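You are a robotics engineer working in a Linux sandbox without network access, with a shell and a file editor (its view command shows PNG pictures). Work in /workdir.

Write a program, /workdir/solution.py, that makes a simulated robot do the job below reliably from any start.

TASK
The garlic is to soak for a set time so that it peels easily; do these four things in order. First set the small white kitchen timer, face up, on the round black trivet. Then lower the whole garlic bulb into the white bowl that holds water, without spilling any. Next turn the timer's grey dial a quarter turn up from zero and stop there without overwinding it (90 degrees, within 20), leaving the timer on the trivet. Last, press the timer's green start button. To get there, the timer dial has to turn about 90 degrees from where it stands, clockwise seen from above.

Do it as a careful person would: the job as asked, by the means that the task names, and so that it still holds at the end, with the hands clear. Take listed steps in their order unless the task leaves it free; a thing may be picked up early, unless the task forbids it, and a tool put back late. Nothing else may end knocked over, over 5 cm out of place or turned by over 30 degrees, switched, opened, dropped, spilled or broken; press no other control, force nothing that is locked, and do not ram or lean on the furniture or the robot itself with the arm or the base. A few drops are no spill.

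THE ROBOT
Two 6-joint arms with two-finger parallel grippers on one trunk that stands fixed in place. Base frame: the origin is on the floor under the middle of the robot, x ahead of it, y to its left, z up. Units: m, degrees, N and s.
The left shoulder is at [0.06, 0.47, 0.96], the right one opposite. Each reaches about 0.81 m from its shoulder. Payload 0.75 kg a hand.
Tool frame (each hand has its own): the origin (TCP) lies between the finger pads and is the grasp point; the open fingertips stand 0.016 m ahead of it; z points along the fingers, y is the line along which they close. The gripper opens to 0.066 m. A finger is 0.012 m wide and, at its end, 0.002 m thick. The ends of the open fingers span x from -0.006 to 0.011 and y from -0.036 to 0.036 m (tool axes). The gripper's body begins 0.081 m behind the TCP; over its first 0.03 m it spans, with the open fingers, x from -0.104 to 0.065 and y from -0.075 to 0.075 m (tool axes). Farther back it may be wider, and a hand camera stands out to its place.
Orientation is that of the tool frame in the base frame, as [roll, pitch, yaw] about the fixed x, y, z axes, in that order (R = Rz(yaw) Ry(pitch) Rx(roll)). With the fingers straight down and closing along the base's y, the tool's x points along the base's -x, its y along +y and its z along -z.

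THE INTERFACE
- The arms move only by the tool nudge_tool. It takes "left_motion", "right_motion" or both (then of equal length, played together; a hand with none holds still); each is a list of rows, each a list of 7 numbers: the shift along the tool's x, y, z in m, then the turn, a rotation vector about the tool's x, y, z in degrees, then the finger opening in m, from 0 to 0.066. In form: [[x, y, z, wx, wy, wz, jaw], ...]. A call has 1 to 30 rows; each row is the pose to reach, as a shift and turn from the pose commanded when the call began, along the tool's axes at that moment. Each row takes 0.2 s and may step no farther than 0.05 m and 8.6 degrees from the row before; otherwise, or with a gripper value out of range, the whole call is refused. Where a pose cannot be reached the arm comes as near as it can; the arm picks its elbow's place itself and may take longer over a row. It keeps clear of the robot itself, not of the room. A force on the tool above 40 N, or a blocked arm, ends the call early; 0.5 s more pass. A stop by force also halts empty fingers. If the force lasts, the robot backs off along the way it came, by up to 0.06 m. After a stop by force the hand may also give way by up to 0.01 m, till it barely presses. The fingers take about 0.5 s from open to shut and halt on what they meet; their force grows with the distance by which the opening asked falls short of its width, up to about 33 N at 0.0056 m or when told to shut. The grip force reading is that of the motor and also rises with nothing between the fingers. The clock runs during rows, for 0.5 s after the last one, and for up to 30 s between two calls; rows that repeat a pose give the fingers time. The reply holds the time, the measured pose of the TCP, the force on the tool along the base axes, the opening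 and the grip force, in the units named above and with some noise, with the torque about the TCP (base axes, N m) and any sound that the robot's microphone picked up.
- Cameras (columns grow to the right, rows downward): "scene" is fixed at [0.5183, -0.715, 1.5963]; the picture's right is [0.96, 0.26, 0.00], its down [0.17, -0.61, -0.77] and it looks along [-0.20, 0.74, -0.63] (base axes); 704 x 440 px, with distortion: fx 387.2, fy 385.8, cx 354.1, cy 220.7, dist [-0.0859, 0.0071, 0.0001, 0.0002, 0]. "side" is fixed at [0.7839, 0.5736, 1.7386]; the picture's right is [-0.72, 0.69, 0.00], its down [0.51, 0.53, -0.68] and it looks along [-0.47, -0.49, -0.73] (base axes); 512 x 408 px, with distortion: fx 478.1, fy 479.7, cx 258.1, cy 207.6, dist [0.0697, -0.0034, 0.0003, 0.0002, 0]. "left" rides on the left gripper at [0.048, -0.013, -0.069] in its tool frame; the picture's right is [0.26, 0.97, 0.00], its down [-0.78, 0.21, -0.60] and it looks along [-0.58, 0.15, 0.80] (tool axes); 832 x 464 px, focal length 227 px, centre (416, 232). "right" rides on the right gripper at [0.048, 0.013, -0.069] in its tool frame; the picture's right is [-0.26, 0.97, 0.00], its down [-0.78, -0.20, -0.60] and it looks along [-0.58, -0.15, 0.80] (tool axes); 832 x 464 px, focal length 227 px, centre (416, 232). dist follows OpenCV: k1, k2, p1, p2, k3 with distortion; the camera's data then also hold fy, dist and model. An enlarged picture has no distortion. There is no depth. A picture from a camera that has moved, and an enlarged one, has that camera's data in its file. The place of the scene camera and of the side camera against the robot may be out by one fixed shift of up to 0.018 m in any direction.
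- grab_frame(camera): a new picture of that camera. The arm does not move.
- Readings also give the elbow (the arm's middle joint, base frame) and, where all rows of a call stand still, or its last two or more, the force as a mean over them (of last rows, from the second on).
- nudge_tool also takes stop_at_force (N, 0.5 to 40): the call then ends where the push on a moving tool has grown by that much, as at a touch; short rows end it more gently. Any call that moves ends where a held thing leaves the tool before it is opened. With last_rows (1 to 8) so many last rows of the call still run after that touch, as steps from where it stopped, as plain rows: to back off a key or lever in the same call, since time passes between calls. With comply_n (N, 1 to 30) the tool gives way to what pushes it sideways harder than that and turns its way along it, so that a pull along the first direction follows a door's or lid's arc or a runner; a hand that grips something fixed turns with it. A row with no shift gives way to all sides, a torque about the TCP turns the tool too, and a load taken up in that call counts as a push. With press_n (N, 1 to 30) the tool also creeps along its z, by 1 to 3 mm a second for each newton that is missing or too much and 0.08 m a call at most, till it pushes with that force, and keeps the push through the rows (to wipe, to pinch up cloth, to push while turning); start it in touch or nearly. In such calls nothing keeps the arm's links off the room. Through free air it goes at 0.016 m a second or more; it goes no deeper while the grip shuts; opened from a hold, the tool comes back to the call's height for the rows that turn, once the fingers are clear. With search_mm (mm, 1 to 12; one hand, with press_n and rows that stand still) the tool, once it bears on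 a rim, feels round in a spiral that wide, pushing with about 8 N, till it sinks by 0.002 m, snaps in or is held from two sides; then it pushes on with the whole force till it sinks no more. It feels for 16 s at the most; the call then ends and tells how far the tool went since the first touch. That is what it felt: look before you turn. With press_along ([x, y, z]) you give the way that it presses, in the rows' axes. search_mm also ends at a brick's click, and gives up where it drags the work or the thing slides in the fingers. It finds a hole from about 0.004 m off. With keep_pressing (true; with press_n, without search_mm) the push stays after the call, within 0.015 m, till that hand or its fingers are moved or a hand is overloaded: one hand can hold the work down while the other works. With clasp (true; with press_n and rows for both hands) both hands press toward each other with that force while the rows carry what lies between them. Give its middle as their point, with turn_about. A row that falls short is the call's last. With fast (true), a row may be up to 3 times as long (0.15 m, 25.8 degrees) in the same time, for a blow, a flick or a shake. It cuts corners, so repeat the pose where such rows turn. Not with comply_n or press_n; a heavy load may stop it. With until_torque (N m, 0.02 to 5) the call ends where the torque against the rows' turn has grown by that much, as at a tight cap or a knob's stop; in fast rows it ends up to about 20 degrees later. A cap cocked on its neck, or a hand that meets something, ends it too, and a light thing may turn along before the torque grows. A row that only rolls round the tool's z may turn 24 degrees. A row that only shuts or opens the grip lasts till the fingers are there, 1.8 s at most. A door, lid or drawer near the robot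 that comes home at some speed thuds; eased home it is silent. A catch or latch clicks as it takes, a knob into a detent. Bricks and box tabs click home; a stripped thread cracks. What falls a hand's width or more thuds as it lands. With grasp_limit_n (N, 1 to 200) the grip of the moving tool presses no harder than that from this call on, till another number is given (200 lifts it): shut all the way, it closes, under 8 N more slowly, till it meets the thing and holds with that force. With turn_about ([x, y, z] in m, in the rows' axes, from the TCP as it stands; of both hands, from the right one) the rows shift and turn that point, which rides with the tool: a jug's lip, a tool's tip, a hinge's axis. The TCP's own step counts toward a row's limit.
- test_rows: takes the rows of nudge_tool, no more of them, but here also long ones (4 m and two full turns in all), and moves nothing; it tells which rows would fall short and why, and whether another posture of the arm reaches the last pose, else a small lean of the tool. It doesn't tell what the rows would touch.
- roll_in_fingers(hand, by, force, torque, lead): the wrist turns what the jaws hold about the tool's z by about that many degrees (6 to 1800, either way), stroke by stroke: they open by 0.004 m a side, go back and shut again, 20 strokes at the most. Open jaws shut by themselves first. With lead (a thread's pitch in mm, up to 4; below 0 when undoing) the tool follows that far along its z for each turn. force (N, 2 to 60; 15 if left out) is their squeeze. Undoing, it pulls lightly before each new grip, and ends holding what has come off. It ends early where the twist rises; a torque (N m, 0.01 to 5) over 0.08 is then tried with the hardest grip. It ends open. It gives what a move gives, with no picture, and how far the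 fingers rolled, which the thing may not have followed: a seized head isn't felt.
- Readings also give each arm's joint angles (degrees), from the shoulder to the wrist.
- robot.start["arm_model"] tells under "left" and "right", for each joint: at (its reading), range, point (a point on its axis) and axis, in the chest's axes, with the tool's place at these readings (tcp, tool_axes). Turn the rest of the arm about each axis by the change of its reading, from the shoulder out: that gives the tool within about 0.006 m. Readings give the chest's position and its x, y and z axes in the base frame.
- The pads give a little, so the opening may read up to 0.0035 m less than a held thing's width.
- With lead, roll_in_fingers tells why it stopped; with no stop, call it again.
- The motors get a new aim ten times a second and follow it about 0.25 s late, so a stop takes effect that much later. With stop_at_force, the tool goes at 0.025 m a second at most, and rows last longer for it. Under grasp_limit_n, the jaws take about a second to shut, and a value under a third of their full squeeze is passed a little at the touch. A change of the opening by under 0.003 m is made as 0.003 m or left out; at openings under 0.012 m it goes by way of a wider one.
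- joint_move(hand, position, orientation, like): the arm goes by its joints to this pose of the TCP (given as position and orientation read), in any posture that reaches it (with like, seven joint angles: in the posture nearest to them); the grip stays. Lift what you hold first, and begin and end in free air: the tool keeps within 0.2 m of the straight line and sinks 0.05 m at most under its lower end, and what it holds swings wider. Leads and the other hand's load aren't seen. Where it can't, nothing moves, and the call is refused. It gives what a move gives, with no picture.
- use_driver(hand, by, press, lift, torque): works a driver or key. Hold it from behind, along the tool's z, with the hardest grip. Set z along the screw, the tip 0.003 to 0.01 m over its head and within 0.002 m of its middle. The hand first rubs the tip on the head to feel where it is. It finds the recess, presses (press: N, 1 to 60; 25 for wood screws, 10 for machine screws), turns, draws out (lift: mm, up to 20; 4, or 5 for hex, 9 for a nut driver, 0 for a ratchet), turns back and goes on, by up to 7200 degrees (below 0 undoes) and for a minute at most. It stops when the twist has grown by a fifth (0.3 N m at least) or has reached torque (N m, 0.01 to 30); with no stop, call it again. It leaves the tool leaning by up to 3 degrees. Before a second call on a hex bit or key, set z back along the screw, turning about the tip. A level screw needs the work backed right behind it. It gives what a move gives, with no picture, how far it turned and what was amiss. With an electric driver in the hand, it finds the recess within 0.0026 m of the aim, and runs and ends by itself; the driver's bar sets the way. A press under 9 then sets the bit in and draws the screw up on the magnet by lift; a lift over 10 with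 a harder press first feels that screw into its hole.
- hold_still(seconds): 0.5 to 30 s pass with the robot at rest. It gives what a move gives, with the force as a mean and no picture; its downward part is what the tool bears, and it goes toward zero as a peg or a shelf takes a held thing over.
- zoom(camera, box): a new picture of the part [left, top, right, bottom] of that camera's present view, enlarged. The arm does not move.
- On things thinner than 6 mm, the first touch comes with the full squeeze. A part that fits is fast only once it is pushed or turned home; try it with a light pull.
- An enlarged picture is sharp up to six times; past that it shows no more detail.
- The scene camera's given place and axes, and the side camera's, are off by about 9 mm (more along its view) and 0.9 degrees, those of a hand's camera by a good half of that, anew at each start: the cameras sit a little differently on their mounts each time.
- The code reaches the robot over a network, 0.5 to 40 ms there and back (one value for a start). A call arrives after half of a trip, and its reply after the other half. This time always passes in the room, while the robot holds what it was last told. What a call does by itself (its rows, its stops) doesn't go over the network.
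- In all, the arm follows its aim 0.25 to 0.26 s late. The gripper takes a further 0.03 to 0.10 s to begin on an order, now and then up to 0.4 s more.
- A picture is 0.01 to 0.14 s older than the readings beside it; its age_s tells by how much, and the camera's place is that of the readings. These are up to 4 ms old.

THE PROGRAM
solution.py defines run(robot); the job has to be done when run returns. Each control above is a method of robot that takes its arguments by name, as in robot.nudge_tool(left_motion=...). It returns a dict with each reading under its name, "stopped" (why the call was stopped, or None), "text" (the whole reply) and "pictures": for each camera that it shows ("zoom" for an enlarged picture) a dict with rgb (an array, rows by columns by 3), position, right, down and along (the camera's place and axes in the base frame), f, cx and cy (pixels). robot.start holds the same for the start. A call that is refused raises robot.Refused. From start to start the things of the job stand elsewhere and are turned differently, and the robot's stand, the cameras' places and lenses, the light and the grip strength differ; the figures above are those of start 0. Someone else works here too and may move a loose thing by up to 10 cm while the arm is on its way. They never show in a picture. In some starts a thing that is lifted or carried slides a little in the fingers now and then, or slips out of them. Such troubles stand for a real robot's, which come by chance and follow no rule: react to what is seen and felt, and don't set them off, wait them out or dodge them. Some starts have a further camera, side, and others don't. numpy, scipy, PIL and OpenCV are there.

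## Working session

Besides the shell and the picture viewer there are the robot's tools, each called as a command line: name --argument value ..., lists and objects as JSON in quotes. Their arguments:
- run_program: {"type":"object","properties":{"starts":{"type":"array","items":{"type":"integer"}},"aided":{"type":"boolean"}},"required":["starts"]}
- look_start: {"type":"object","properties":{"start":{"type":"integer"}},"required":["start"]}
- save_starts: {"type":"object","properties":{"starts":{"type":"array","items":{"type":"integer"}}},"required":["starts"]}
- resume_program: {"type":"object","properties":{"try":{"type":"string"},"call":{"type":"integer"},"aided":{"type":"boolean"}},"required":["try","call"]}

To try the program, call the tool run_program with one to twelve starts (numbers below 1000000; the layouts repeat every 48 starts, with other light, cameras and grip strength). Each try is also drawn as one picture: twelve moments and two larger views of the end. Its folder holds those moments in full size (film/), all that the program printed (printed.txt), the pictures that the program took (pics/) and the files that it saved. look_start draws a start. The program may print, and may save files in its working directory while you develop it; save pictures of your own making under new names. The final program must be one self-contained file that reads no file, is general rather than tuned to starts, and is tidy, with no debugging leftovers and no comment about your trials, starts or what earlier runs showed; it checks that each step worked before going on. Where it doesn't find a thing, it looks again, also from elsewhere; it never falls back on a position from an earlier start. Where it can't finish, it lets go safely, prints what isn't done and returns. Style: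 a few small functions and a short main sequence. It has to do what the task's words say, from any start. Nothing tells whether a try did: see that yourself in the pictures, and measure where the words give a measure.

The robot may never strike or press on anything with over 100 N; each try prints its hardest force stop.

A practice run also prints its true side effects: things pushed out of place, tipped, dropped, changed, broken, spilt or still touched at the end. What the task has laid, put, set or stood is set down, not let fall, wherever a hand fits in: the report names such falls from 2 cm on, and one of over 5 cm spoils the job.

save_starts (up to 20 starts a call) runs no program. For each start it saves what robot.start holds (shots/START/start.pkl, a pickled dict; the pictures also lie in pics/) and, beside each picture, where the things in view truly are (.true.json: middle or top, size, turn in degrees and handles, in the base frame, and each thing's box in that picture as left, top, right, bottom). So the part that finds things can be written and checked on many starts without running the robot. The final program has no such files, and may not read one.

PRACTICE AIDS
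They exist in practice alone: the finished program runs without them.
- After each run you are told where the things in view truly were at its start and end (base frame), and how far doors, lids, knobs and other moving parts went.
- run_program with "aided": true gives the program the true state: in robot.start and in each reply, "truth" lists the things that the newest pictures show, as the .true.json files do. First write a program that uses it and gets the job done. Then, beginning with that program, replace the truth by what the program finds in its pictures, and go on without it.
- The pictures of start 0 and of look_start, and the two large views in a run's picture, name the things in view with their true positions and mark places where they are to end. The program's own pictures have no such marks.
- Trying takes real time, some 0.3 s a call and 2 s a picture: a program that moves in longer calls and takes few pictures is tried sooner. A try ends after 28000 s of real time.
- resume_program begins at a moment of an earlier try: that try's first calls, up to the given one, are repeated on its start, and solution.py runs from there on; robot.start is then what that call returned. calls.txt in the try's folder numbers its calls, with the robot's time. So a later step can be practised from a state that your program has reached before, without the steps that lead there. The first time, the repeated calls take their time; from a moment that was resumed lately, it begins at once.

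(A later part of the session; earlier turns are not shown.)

```bash
cd /workdir; ls runs/030_start544248 runs/030_start544248/film; cut -c1-150 runs/030_start544248/calls.txt | sed -n 18,75p; ls runs/030_start544248/pics | grep png | tr '\n' ' '
```

```text
runs/030_start544248:
calls.txt
film
film.png
pics
printed.txt
solution.py

runs/030_start544248/film:
00_0s.png
01_13s.png
02_34s.png
03_45s.png
04_69s.png
05_88s.png
06_108s.png
07_122s.png
08_144s.png
09_162s.png
10_191s.png
11_212s.png
18 25.0 s grab_frame
19 26.3 s nudge_tool
20 26.3 s grab_frame
21 34.4 s nudge_tool
22 34.4 s grab_frame
23 35.7 s nudge_tool
24 35.7 s grab_frame
25 37.2 s nudge_tool
26 38.5 s nudge_tool
27 39.6 s nudge_tool
28 39.7 s grab_frame
29 41.1 s nudge_tool
30 43.4 s nudge_tool
31 45.5 s nudge_tool
32 47.5 s nudge_tool
33 53.0 s nudge_tool
34 53.0 s grab_frame
35 53.2 s zoom
36 55.7 s nudge_tool
37 55.7 s grab_frame
38 63.8 s nudge_tool
39 63.8 s grab_frame
40 65.1 s nudge_tool
41 65.1 s grab_frame
42 66.6 s nudge_tool
43 67.9 s nudge_tool
44 69.0 s nudge_tool
45 70.4 s nudge_tool
46 72.5 s nudge_tool
47 74.0 s nudge_tool
48 79.6 s nudge_tool
49 79.6 s grab_frame
50 81.1 s nudge_tool
51 81.1 s grab_frame
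52 81.3 s zoom
53 83.4 s nudge_tool
54 83.4 s grab_frame
55 87.7 s nudge_tool
56 87.7 s grab_frame
57 89.0 s nudge_tool
58 89.0 s grab_frame
59 90.4 s nudge_tool
60 91.6 s nudge_tool
61 92.9 s nudge_tool
62 94.6 s nudge_tool
63 96.2 s nudge_tool
64 102.8 s nudge_tool
65 105.9 s nudge_tool
66 107.0 s nudge_tool
67 108.2 s nudge_tool
68 109.1 s nudge_tool
69 111.3 s nudge_tool
70 113.4 s nudge_tool
71 115.6 s nudge_tool
72 121.6 s nudge_tool
73 121.6 s grab_frame
74 121.8 s zoom
75 122.8 s nudge_tool
000_left.png 000_right.png 000_scene.png 000_side.png 002_left.png 006_right.png 010_left.png 012_left.png 016_right.png 018_right.png 019_zoom.png 022_right.png 024_right.png 027_right.png 029_right.png 034_right.png 042_right.png 043_zoom.png 045_right.png 048_right.png 050_right.png 060_right.png 062_right.png 063_zoom.png 065_right.png 068_right.png 070_right.png 089_right.png 090_zoom.png 093_right.png 097_left.png 099_left.png 101_left.png 103_left.png 112_left.png 121_left.png 124_right.png 125_zoom.png 128_right.png 130_right.png 132_right.png 137_right.png 148_right.png 149_zoom.png 152_right.png 154_right.png 155_zoom.png 157_right.png 159_right.png 161_right.png 166_right.png 
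```

View /workdir/runs/030_start544248/film.png

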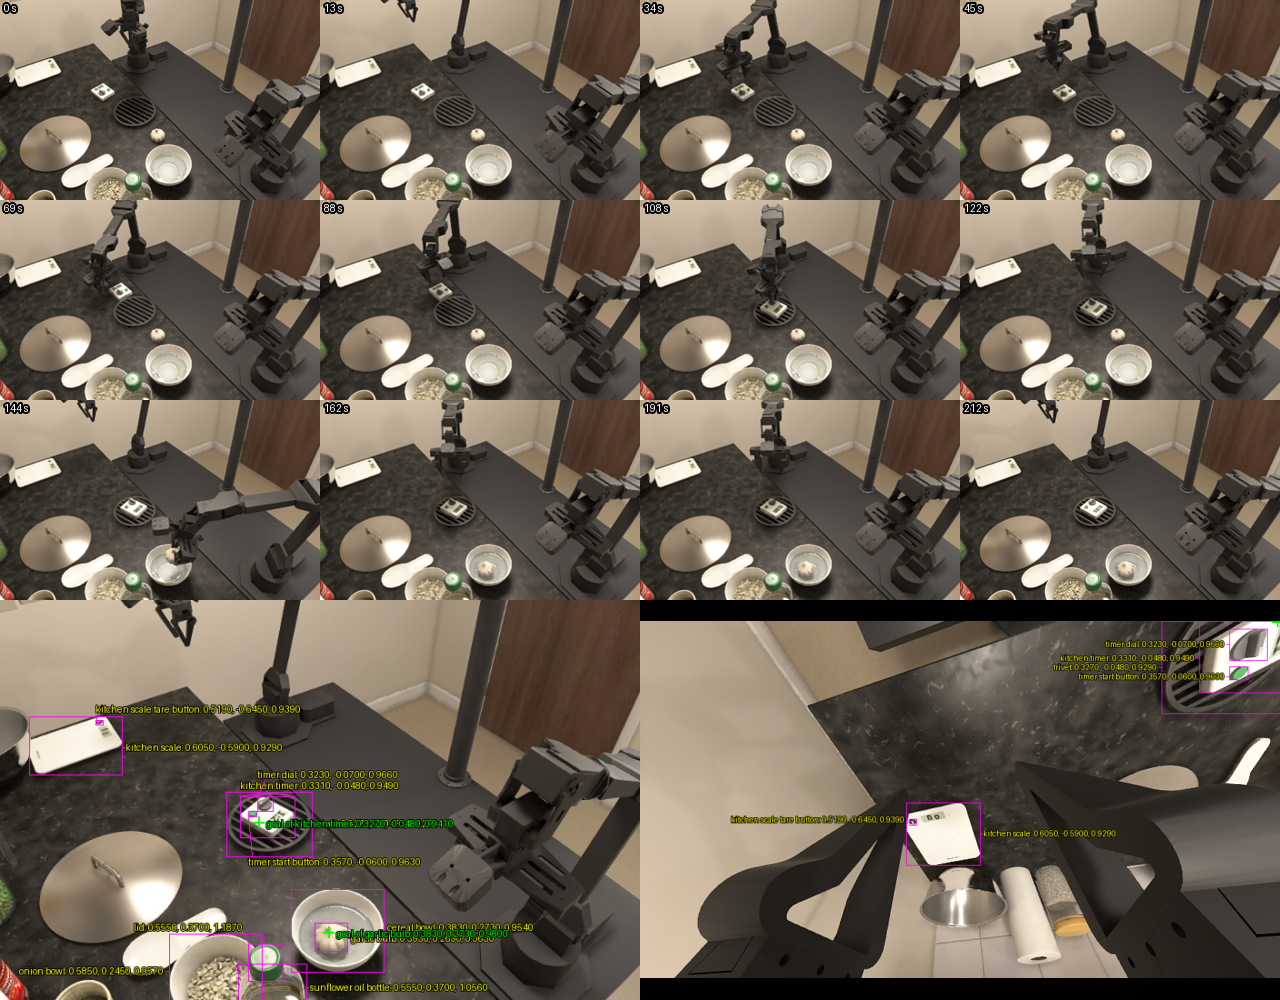

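run_program --starts '[524898,187105,257699,877217,729678,331447,610028,311066,841083,735269,133634,194077]'

```text
start 524898: the program ran to its end; ended at 153 s after 117 calls; force stops 0; side effects: none; picture: runs/031_start524898/film.png
truly, at the start (base frame, m): kitchen timer middle [0.51, -0.251, 0.931], turned 16.0 degrees; trivet middle [0.458, -0.036, 0.929], turned 83.0 degrees; garlic bulb middle [0.462, 0.14, 0.946], turned 12.0 degrees; cereal bowl middle [0.504, 0.326, 0.954], turned -86.0 degrees; timer dial middle [0.502, -0.272, 0.948], turned to 0.0 degrees (shut 0.0, open 300.0); timer start button middle [0.536, -0.264, 0.945], slid to -0.0 (shut 0.0, open 0.002)
truly, at the end (base frame, m): kitchen timer middle [0.49, -0.032, 0.949], turned -2.0 degrees; trivet middle [0.457, -0.035, 0.929], turned 82.0 degrees; garlic bulb middle [0.512, 0.324, 0.963], turned 33.0 degrees; cereal bowl middle [0.504, 0.326, 0.954], turned -86.0 degrees; timer dial middle [0.475, -0.05, 0.966], turned to 86.9 degrees (shut 0.0, open 300.0); timer start button middle [0.51, -0.053, 0.963], slid to -0.0 (shut 0.0, open 0.002); lid middle [0.655, 0.42, 1.187], turned -120.0 degrees; sunflower oil bottle middle [0.655, 0.42, 1.056], turned -120.0 degrees; jar lid middle [0.655, 0.575, 1.02], turned -130.0 degrees; kitchen scale tare button middle [0.619, -0.595, 0.939], slid to -0.0 (shut 0.0, open 0.002); garlic paste jar middle [0.655, 0.575, 0.971], turned -130.0 degrees
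truly, parts that move: timer dial turns from 0 (shut) to 300 (open) degrees: 0 at the start, 0 to 86.9 on the way, 86.9 at the end; timer start button slides from 0 (shut) to 2 (open) mm: -0 at the start, -0 to 2.5 on the way, -0 at the end; kitchen scale tare button slides from 0 (shut) to 2 (open) mm: -0 at the start, -0 to -0 on the way, -0 at the end
Setback: the timer is not where it was.

start 187105: the program ran to its end; ended at 140 s after 108 calls; force stops 0; side effects: none; picture: runs/031_start187105/film.png
truly, at the start (base frame, m): kitchen timer middle [0.372, -0.11, 0.931], turned -80.0 degrees; trivet middle [0.453, 0.135, 0.929], turned 3.0 degrees; garlic bulb middle [0.368, 0.326, 0.946], turned 125.0 degrees; cereal bowl middle [0.45, 0.474, 0.954], turned -85.0 degrees; timer dial middle [0.352, -0.099, 0.948], turned to 0.0 degrees (shut 0.0, open 300.0); timer start button middle [0.356, -0.134, 0.945], slid to -0.0 (shut 0.0, open 0.002); kitchen scale tare button middle [0.619, -0.495, 0.939], slid to -0.0 (shut 0.0, open 0.002)
truly, at the end (base frame, m): kitchen timer middle [0.442, 0.128, 0.949], turned -94.0 degrees; trivet middle [0.452, 0.135, 0.929], turned 3.0 degrees; garlic bulb middle [0.459, 0.471, 0.963], turned 150.0 degrees; cereal bowl middle [0.45, 0.474, 0.954], turned -85.0 degrees; timer dial middle [0.425, 0.143, 0.966], turned to 84.7 degrees (shut 0.0, open 300.0); timer start button middle [0.421, 0.109, 0.963], slid to -0.0 (shut 0.0, open 0.002); lid middle [0.655, 0.52, 1.187], turned -120.0 degrees; sunflower oil bottle middle [0.655, 0.52, 1.056], turned -120.0 degrees; kitchen scale tare button middle [0.619, -0.495, 0.939], slid to -0.0 (shut 0.0, open 0.002); jar lid middle [0.655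, 0.675, 1.02], turned -130.0 degrees
truly, parts that move: timer dial turns from 0 (shut) to 300 (open) degrees: 0 at the start, 0 to 84.7 on the way, 84.7 at the end; timer start button slides from 0 (shut) to 2 (open) mm: -0 at the start, -0 to 2.5 on the way, -0 at the end; kitchen scale tare button slides from 0 (shut) to 2 (open) mm: -0 at the start, -0 to -0 on the way, -0 at the end; left pan cupboard door turns from 0 (shut) to 108 (open) degrees: 0 at the start, 0 to 0 on the way, 0 at the end; top drawer slides from 0 (shut) to 475 (open) mm: 0 at the start, 0 to 0 on the way, 0 at the end

start 257699: the program ran to its end; ended at 144 s after 114 calls; force stops 0; side effects: none; picture: runs/031_start257699/film.png
truly, at the start (base frame, m): kitchen timer middle [0.443, -0.276, 0.931], turned 51.0 degrees; trivet middle [0.466, -0.088, 0.929], turned 100.0 degrees; garlic bulb middle [0.381, 0.068, 0.946], turned -156.0 degrees; cereal bowl middle [0.48, 0.231, 0.954], turned 94.0 degrees; timer dial middle [0.448, -0.298, 0.948], turned to 0.0 degrees (shut 0.0, open 300.0); timer start button middle [0.472, -0.272, 0.945], slid to -0.0 (shut 0.0, open 0.002); lid middle [0.655, 0.32, 1.187], turned -120.0 degrees; jar lid middle [0.655, 0.475, 1.02], turned -130.0 degrees; sunflower oil bottle middle [0.655, 0.32, 1.056], turned -120.0 degrees; garlic paste jar middle [0.655, 0.475, 0.971], turned -130.0 degrees
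truly, at the end (base frame, m): kitchen timer middle [0.467, -0.09, 0.949], turned -12.0 degrees; trivet middle [0.467, -0.087, 0.929], turned 99.0 degrees; garlic bulb middle [0.487, 0.228, 0.963], turned -135.0 degrees; cereal bowl middle [0.48, 0.231, 0.954], turned 94.0 degrees; timer dial middle [0.45, -0.105, 0.966], turned to 87.4 degrees (shut 0.0, open 300.0); timer start button middle [0.484, -0.114, 0.963], slid to -0.0 (shut 0.0, open 0.002); lid middle [0.655, 0.32, 1.187], turned -120.0 degrees; jar lid middle [0.655, 0.475, 1.02], turned -130.0 degrees; sunflower oil bottle middle [0.655, 0.32, 1.056], turned -120.0 degrees; garlic paste jar middle [0.655, 0.475, 0.971], turned -130.0 degrees
truly, parts that move: timer dial turns from 0 (shut) to 300 (open) degrees: 0 at the start, 0 to 87.4 on the way, 87.4 at the end; timer start button slides from 0 (shut) to 2 (open) mm: -0 at the start, -0 to 2.5 on the way, -0 at the end; kitchen scale tare button slides from 0 (shut) to 2 (open) mm: -0 at the start, -0 to -0 on the way, -0 at the end; left pan cupboard door turns from 0 (shut) to 108 (open) degrees: 0 at the start, 0 to 0 on the way, 0 at the end

start 877217: the program ran to its end; ended at 155 s after 107 calls; force stops 0; side effects: none; picture: runs/031_start877217/film.png
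truly, at the start (base frame, m): kitchen timer middle [0.376, -0.118, 0.931], turned -93.0 degrees; trivet middle [0.396, 0.136, 0.929], turned -97.0 degrees; garlic bulb middle [0.464, 0.313, 0.946], turned -122.0 degrees; cereal bowl middle [0.4, 0.536, 0.954], turned -163.0 degrees; timer dial middle [0.359, -0.103, 0.948], turned to 0.0 degrees (shut 0.0, open 300.0); timer start button middle [0.355, -0.138, 0.945], slid to -0.0 (shut 0.0, open 0.002); kitchen scale tare button middle [0.569, -0.445, 0.939], slid to -0.0 (shut 0.0, open 0.002); lid middle [0.605, 0.57, 1.187], turned -120.0 degrees; kitchen scale middle [0.655, -0.39, 0.929], turned -90.0 degrees; onion bowl middle [0.635, 0.445, 0.957], turned -90.0 degrees; sunflower oil bottle middle [0.605, 0.57, 1.056], turned -120.0 degrees
truly, at the end (base frame, m): kitchen timer middle [0.401, 0.14, 0.949], turned -30.0 degrees; trivet middle [0.396, 0.136, 0.929], turned -97.0 degrees; garlic bulb middle [0.406, 0.539, 0.963], turned -88.0 degrees; cereal bowl middle [0.4, 0.536, 0.954], turned -163.0 degrees; timer dial middle [0.38, 0.132, 0.966], turned to 88.4 degrees (shut 0.0, open 300.0); timer start button middle [0.409, 0.112, 0.963], slid to -0.0 (shut 0.0, open 0.002); lid middle [0.605, 0.57, 1.187], turned -120.0 degrees; sunflower oil bottle middle [0.605, 0.57, 1.056], turned -120.0 degrees; kitchen scale tare button middle [0.569, -0.445, 0.939], slid to -0.0 (shut 0.0, open 0.002); onion bowl middle [0.635, 0.445, 0.957], turned -90.0 degrees; jar lid middle [0.605, 0.725, 1.02], turned -130.0 degrees; kitchen scale middle [0.655, -0.39, 0.929], turned -90.0 degrees
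truly, parts that move: timer dial turns from 0 (shut) to 300 (open) degrees: 0 at the start, 0 to 88.4 on the way, 88.4 at the end; timer start button slides from 0 (shut) to 2 (open) mm: -0 at the start, -0 to 2.5 on the way, -0 at the end; kitchen scale tare button slides from 0 (shut) to 2 (open) mm: -0 at the start, -0 to -0 on the way, -0 at the end; wall cupboard light button slides from 0 (shut) to 2 (open) mm: -0 at the start, -0 to -0 on the way, -0 at the end

start 729678: the program ran to its end; ended at 148 s after 112 calls; force stops 0; side effects: none; picture: runs/031_start729678/film.png
truly, at the start (base frame, m): kitchen timer middle [0.433, -0.286, 0.931], turned 38.0 degrees; trivet middle [0.49, 0.02, 0.929], turned -90.0 degrees; garlic bulb middle [0.526, 0.183, 0.946], turned 87.0 degrees; cereal bowl middle [0.404, 0.33, 0.954], turned 53.0 degrees; timer dial middle [0.433, -0.309, 0.948], turned to 0.0 degrees (shut 0.0, open 300.0); timer start button middle [0.462, -0.289, 0.945], slid to -0.0 (shut 0.0, open 0.002); lid middle [0.655, 0.42, 1.187], turned -120.0 degrees; sunflower oil bottle middle [0.655, 0.42, 1.056], turned -120.0 degrees; jar lid middle [0.655, 0.575, 1.02], turned -130.0 degrees; garlic paste jar middle [0.655, 0.575, 0.971], turned -130.0 degrees
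truly, at the end (base frame, m): kitchen timer middle [0.48, 0.012, 0.949], turned -4.0 degrees; trivet middle [0.491, 0.021, 0.929], turned -92.0 degrees; garlic bulb middle [0.413, 0.329, 0.963], turned 97.0 degrees; cereal bowl middle [0.404, 0.33, 0.954], turned 53.0 degrees; timer dial middle [0.465, -0.005, 0.966], turned to 87.8 degrees (shut 0.0, open 300.0); timer start button middle [0.5, -0.009, 0.963], slid to -0.0 (shut 0.0, open 0.002); lid middle [0.655, 0.42, 1.187], turned -120.0 degrees; sunflower oil bottle middle [0.655, 0.42, 1.056], turned -120.0 degrees; jar lid middle [0.655, 0.575, 1.02], turned -130.0 degrees; kitchen scale tare button middle [0.619, -0.595, 0.939], slid to -0.0 (shut 0.0, open 0.002); garlic paste jar middle [0.655, 0.575, 0.971], turned -130.0 degrees
truly, parts that move: timer dial turns from 0 (shut) to 300 (open) degrees: 0 at the start, 0 to 87.8 on the way, 87.8 at the end; timer start button slides from 0 (shut) to 2 (open) mm: -0 at the start, -0 to 2.5 on the way, -0 at the end; kitchen scale tare button slides from 0 (shut) to 2 (open) mm: -0 at the start, -0 to -0 on the way, -0 at the end

start 331447: the program ran to its end; ended at 146 s after 109 calls; force stops 0; side effects: none; picture: runs/031_start331447/film.png
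truly, at the start (base frame, m): kitchen timer middle [0.425, -0.303, 0.931], turned -45.0 degrees; trivet middle [0.424, 0.012, 0.929], turned -87.0 degrees; garlic bulb middle [0.439, 0.168, 0.946], turned -93.0 degrees; cereal bowl middle [0.481, 0.334, 0.954], turned 107.0 degrees; timer dial middle [0.402, -0.306, 0.948], turned to 0.0 degrees (shut 0.0, open 300.0); timer start button middle [0.426, -0.332, 0.945], slid to -0.0 (shut 0.0, open 0.002); lid middle [0.655, 0.42, 1.187], turned -120.0 degrees; sunflower oil bottle middle [0.655, 0.42, 1.056], turned -120.0 degrees; jar lid middle [0.655, 0.575, 1.02], turned -130.0 degrees; garlic paste jar middle [0.655, 0.575, 0.971], turned -130.0 degrees
truly, at the end (base frame, m): kitchen timer middle [0.417, 0.005, 0.949], turned -3.0 degrees; trivet middle [0.423, 0.011, 0.929], turned -87.0 degrees; garlic bulb middle [0.49, 0.33, 0.963], turned -73.0 degrees; cereal bowl middle [0.481, 0.334, 0.954], turned 107.0 degrees; timer dial middle [0.402, -0.012, 0.966], turned to 88.2 degrees (shut 0.0, open 300.0); timer start button middle [0.437, -0.016, 0.963], slid to -0.0 (shut 0.0, open 0.002); lid middle [0.655, 0.42, 1.187], turned -120.0 degrees; sunflower oil bottle middle [0.655, 0.42, 1.056], turned -120.0 degrees; jar lid middle [0.655, 0.575, 1.02], turned -130.0 degrees; kitchen scale tare button middle [0.619, -0.595, 0.939], slid to -0.0 (shut 0.0, open 0.002); garlic paste jar middle [0.655, 0.575, 0.971], turned -130.0 degrees
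truly, parts that move: timer dial turns from 0 (shut) to 300 (open) degrees: 0 at the start, 0 to 88.2 on the way, 88.2 at the end; timer start button slides from 0 (shut) to 2 (open) mm: -0 at the start, -0 to 2.5 on the way, -0 at the end; kitchen scale tare button slides from 0 (shut) to 2 (open) mm: -0 at the start, -0 to -0 on the way, -0 at the end; left pan cupboard door turns from 0 (shut) to 108 (open) degrees: 0 at the start, 0 to 0 on the way, 0 at the end; top drawer slides from 0 (shut) to 475 (open) mm: 0 at the start, 0 to 0 on the way, 0 at the end

start 610028: the program ran to its end; ended at 143 s after 105 calls; force stops 0; side effects: none; picture: runs/031_start610028/film.png
truly, at the start (base frame, m): kitchen timer middle [0.493, -0.337, 0.931], turned 48.0 degrees; trivet middle [0.434, -0.061, 0.929], turned -56.0 degrees; garlic bulb middle [0.519, 0.147, 0.946], turned 92.0 degrees; cereal bowl middle [0.459, 0.322, 0.954], turned -159.0 degrees; timer dial middle [0.497, -0.359, 0.948], turned to 0.0 degrees (shut 0.0, open 300.0); timer start button middle [0.522, -0.335, 0.945], slid to -0.0 (shut 0.0, open 0.002); lid middle [0.655, 0.32, 1.187], turned -120.0 degrees; jar lid middle [0.655, 0.475, 1.02], turned -130.0 degrees; sunflower oil bottle middle [0.655, 0.32, 1.056], turned -120.0 degrees; garlic paste jar middle [0.655, 0.475, 0.971], turned -130.0 degrees
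truly, at the end (base frame, m): kitchen timer middle [0.434, -0.065, 0.949], turned -12.0 degrees; trivet middle [0.434, -0.062, 0.929], turned -56.0 degrees; garlic bulb middle [0.466, 0.32, 0.963], turned 105.0 degrees; cereal bowl middle [0.459, 0.322, 0.954], turned -159.0 degrees; timer dial middle [0.416, -0.079, 0.966], turned to 87.3 degrees (shut 0.0, open 300.0); timer start button middle [0.45, -0.089, 0.963], slid to -0.0 (shut 0.0, open 0.002); lid middle [0.655, 0.32, 1.187], turned -120.0 degrees; jar lid middle [0.655, 0.475, 1.02], turned -130.0 degrees; sunflower oil bottle middle [0.655, 0.32, 1.056], turned -120.0 degrees; garlic paste jar middle [0.655, 0.475, 0.971], turned -130.0 degrees
truly, parts that move: timer dial turns from 0 (shut) to 300 (open) degrees: 0 at the start, 0 to 87.3 on the way, 87.3 at the end; timer start button slides from 0 (shut) to 2 (open) mm: -0 at the start, -0 to 2.5 on the way, -0 at the end; kitchen scale tare button slides from 0 (shut) to 2 (open) mm: -0 at the start, -0 to -0 on the way, -0 at the end; second drawer slides from 0 (shut) to 475 (open) mm: 0 at the start, 0 to 0 on the way, 0 at the end

start 311066: the program ran to its end; ended at 140 s after 108 calls; force stops 0; side effects: none; picture: runs/031_start311066/film.png
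truly, at the start (base frame, m): kitchen timer middle [0.46, -0.314, 0.931], turned 2.0 degrees; trivet middle [0.461, -0.107, 0.929], turned 5.0 degrees; garlic bulb middle [0.41, 0.049, 0.946], turned -178.0 degrees; cereal bowl middle [0.423, 0.323, 0.954], turned 117.0 degrees; timer dial middle [0.447, -0.333, 0.948], turned to 0.0 degrees (shut 0.0, open 300.0); timer start button middle [0.482, -0.333, 0.945], slid to -0.0 (shut 0.0, open 0.002); lid middle [0.655, 0.32, 1.187], turned -120.0 degrees; jar lid middle [0.655, 0.475, 1.02], turned -130.0 degrees; sunflower oil bottle middle [0.655, 0.32, 1.056], turned -120.0 degrees; garlic paste jar middle [0.655, 0.475, 0.971], turned -130.0 degrees
truly, at the end (base frame, m): kitchen timer middle [0.46, -0.111, 0.949], turned -22.0 degrees; trivet middle [0.46, -0.108, 0.929], turned 4.0 degrees; garlic bulb middle [0.432, 0.318, 0.963], turned -150.0 degrees; cereal bowl middle [0.423, 0.323, 0.954], turned 117.0 degrees; timer dial middle [0.44, -0.122, 0.966], turned to 88.7 degrees (shut 0.0, open 300.0); timer start button middle [0.472, -0.137, 0.963], slid to -0.0 (shut 0.0, open 0.002); lid middle [0.655, 0.32, 1.187], turned -120.0 degrees; jar lid middle [0.655, 0.475, 1.02], turned -130.0 degrees; sunflower oil bottle middle [0.655, 0.32, 1.056], turned -120.0 degrees; garlic paste jar middle [0.655, 0.475, 0.971], turned -130.0 degrees
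truly, parts that move: timer dial turns from 0 (shut) to 300 (open) degrees: 0 at the start, 0 to 88.7 on the way, 88.7 at the end; timer start button slides from 0 (shut) to 2 (open) mm: -0 at the start, -0 to 2.5 on the way, -0 at the end; kitchen scale tare button slides from 0 (shut) to 2 (open) mm: -0 at the start, -0 to -0 on the way, -0 at the end

start 841083: the program ran to its end; ended at 148 s after 106 calls; force stops 0; side effects: none; picture: runs/031_start841083/film.png
truly, at the start (base frame, m): kitchen timer middle [0.419, -0.291, 0.931], turned 5.0 degrees; trivet middle [0.463, 0.027, 0.929], turned -172.0 degrees; garlic bulb middle [0.356, 0.197, 0.946], turned -105.0 degrees; cereal bowl middle [0.437, 0.351, 0.954], turned 85.0 degrees; timer dial middle [0.407, -0.31, 0.948], turned to 0.0 degrees (shut 0.0, open 300.0); timer start button middle [0.442, -0.309, 0.945], slid to -0.0 (shut 0.0, open 0.002); lid middle [0.655, 0.42, 1.187], turned -120.0 degrees; sunflower oil bottle middle [0.655, 0.42, 1.056], turned -120.0 degrees; jar lid middle [0.655, 0.575, 1.02], turned -130.0 degrees; garlic paste jar middle [0.655, 0.575, 0.971], turned -130.0 degrees
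truly, at the end (base frame, m): kitchen timer middle [0.453, 0.01, 0.949], turned -2.0 degrees; trivet middle [0.462, 0.026, 0.929], turned -173.0 degrees; garlic bulb middle [0.447, 0.347, 0.963], turned -80.0 degrees; cereal bowl middle [0.437, 0.351, 0.954], turned 85.0 degrees; timer dial middle [0.439, -0.007, 0.966], turned to 86.8 degrees (shut 0.0, open 300.0); timer start button middle [0.474, -0.01, 0.963], slid to -0.0 (shut 0.0, open 0.002); lid middle [0.655, 0.42, 1.187], turned -120.0 degrees; sunflower oil bottle middle [0.655, 0.42, 1.056], turned -120.0 degrees; jar lid middle [0.655, 0.575, 1.02], turned -130.0 degrees; kitchen scale tare button middle [0.619, -0.595, 0.939], slid to -0.0 (shut 0.0, open 0.002); garlic paste jar middle [0.655, 0.575, 0.971], turned -130.0 degrees
truly, parts that move: timer dial turns from 0 (shut) to 300 (open) degrees: 0 at the start, 0 to 86.8 on the way, 86.8 at the end; timer start button slides from 0 (shut) to 2 (open) mm: -0 at the start, -0 to 2.5 on the way, -0 at the end; kitchen scale tare button slides from 0 (shut) to 2 (open) mm: -0 at the start, -0 to -0 on the way, -0 at the end; left pan cupboard door turns from 0 (shut) to 108 (open) degrees: 0 at the start, 0 to 0 on the way, 0 at the end

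start 735269: the program ran to its end; ended at 169 s after 128 calls; force stops 0; side effects: none; picture: runs/031_start735269/film.png
truly, at the start (base frame, m): kitchen timer middle [0.643, -0.289, 0.931], turned -114.0 degrees; trivet middle [0.64, -0.13, 0.929], turned -90.0 degrees; garlic bulb middle [0.533, 0.014, 0.946], turned 58.0 degrees; cereal bowl middle [0.566, 0.231, 0.954], turned -178.0 degrees; timer dial middle [0.632, -0.269, 0.948], turned to 0.0 degrees (shut 0.0, open 300.0); timer start button middle [0.616, -0.3, 0.945], slid to -0.0 (shut 0.0, open 0.002)
truly, at the end (base frame, m): kitchen timer middle [0.627, -0.142, 0.949], turned -27.0 degrees; trivet middle [0.638, -0.133, 0.929], turned -91.0 degrees; garlic bulb middle [0.579, 0.226, 0.964], turned 78.0 degrees; cereal bowl middle [0.566, 0.231, 0.954], turned -178.0 degrees; timer dial middle [0.606, -0.152, 0.966], turned to 88.4 degrees (shut 0.0, open 300.0); timer start button middle [0.637, -0.169, 0.963], slid to -0.0 (shut 0.0, open 0.002)
truly, parts that move: timer dial turns from 0 (shut) to 300 (open) degrees: 0 at the start, 0 to 88.4 on the way, 88.4 at the end; timer start button slides from 0 (shut) to 2 (open) mm: -0 at the start, -0 to 2.5 on the way, -0 at the end; left pan cupboard door turns from 0 (shut) to 108 (open) degrees: 0 at the start, 0 to 0 on the way, 0 at the end; top drawer slides from 0 (shut) to 475 (open) mm: 0 at the start, 0 to 0 on the way, 0 at the end

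start 133634: the program ran to its end; ended at 149 s after 107 calls; force stops 0; side effects: none; picture: runs/031_start133634/film.png
truly, at the start (base frame, m): kitchen timer middle [0.335, -0.137, 0.931], turned 46.0 degrees; trivet middle [0.346, 0.055, 0.929], turned -90.0 degrees; garlic bulb middle [0.42, 0.19, 0.946], turned 175.0 degrees; cereal bowl middle [0.399, 0.42, 0.954], turned 49.0 degrees; timer dial middle [0.338, -0.16, 0.948], turned to 0.0 degrees (shut 0.0, open 300.0); timer start button middle [0.364, -0.136, 0.945], slid to -0.0 (shut 0.0, open 0.002); kitchen scale tare button middle [0.569, -0.545, 0.939], slid to -0.0 (shut 0.0, open 0.002); lid middle [0.605, 0.47, 1.187], turned -120.0 degrees; kitchen scale middle [0.655, -0.49, 0.929], turned -90.0 degrees; sunflower oil bottle middle [0.605, 0.47, 1.056], turned -120.0 degrees; onion bowl middle [0.635, 0.345, 0.957], turned -90.0 degrees
truly, at the end (base frame, m): kitchen timer middle [0.35, 0.055, 0.949], turned 68.0 degrees; trivet middle [0.346, 0.056, 0.929], turned -90.0 degrees; garlic bulb middle [0.407, 0.417, 0.963], turned -155.0 degrees; cereal bowl middle [0.399, 0.42, 0.954], turned 49.0 degrees; timer dial middle [0.362, 0.036, 0.966], turned to 86.5 degrees (shut 0.0, open 300.0); timer start button middle [0.377, 0.068, 0.963], slid to -0.0 (shut 0.0, open 0.002); lid middle [0.605, 0.47, 1.187], turned -120.0 degrees; sunflower oil bottle middle [0.605, 0.47, 1.056], turned -120.0 degrees; jar lid middle [0.605, 0.625, 1.02], turned -130.0 degrees; kitchen scale tare button middle [0.569, -0.545, 0.939], slid to -0.0 (shut 0.0, open 0.002); garlic paste jar middle [0.605, 0.625, 0.971], turned -130.0 degrees; onion bowl middle [0.635, 0.345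, 0.957], turned -90.0 degrees; teaspoon middle [0.625, 0.55, 0.927], turned -10.0 degrees; kitchen scale middle [0.655, -0.49, 0.929], turned -90.0 degrees
truly, parts that move: timer dial turns from 0 (shut) to 300 (open) degrees: 0 at the start, 0 to 86.6 on the way, 86.5 at the end; timer start button slides from 0 (shut) to 2 (open) mm: -0 at the start, -0 to 2.5 on the way, -0 at the end; kitchen scale tare button slides from 0 (shut) to 2 (open) mm: -0 at the start, -0 to -0 on the way, -0 at the end

start 194077: the program ran to its end; ended at 167 s after 116 calls; force stops 0; side effects: none; picture: runs/031_start194077/film.png
truly, at the start (base frame, m): kitchen timer middle [0.428, -0.305, 0.931], turned 172.0 degrees; trivet middle [0.446, -0.096, 0.929], turned 20.0 degrees; garlic bulb middle [0.366, 0.068, 0.946], turned 170.0 degrees; cereal bowl middle [0.418, 0.281, 0.954], turned 90.0 degrees; timer dial middle [0.444, -0.289, 0.948], turned to 0.0 degrees (shut 0.0, open 300.0); timer start button middle [0.41, -0.282, 0.945], slid to -0.0 (shut 0.0, open 0.002); lid middle [0.655, 0.32, 1.187], turned -120.0 degrees; jar lid middle [0.655, 0.475, 1.02], turned -130.0 degrees; sunflower oil bottle middle [0.655, 0.32, 1.056], turned -120.0 degrees; garlic paste jar middle [0.655, 0.475, 0.971], turned -130.0 degrees
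truly, at the end (base frame, m): kitchen timer middle [0.445, -0.097, 0.949], turned -23.0 degrees; trivet middle [0.446, -0.096, 0.929], turned 20.0 degrees; garlic bulb middle [0.427, 0.278, 0.963], turned -165.0 degrees; cereal bowl middle [0.418, 0.281, 0.954], turned 90.0 degrees; timer dial middle [0.425, -0.108, 0.966], turned to 83.4 degrees (shut 0.0, open 300.0); timer start button middle [0.457, -0.123, 0.963], slid to -0.0 (shut 0.0, open 0.002); lid middle [0.655, 0.32, 1.187], turned -120.0 degrees; jar lid middle [0.655, 0.475, 1.02], turned -130.0 degrees; sunflower oil bottle middle [0.655, 0.32, 1.056], turned -120.0 degrees; garlic paste jar middle [0.655, 0.475, 0.971], turned -130.0 degrees
truly, parts that move: timer dial turns from 0 (shut) to 300 (open) degrees: 0 at the start, 0 to 83.4 on the way, 83.4 at the end; timer start button slides from 0 (shut) to 2 (open) mm: -0 at the start, -0 to 2.5 on the way, -0 at the end; kitchen scale tare button slides from 0 (shut) to 2 (open) mm: -0 at the start, -0 to -0 on the way, -0 at the end; left pan cupboard door turns from 0 (shut) to 108 (open) degrees: 0 at the start, 0 to 0 on the way, 0 at the end
Setback: the timer is not where it was.
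```

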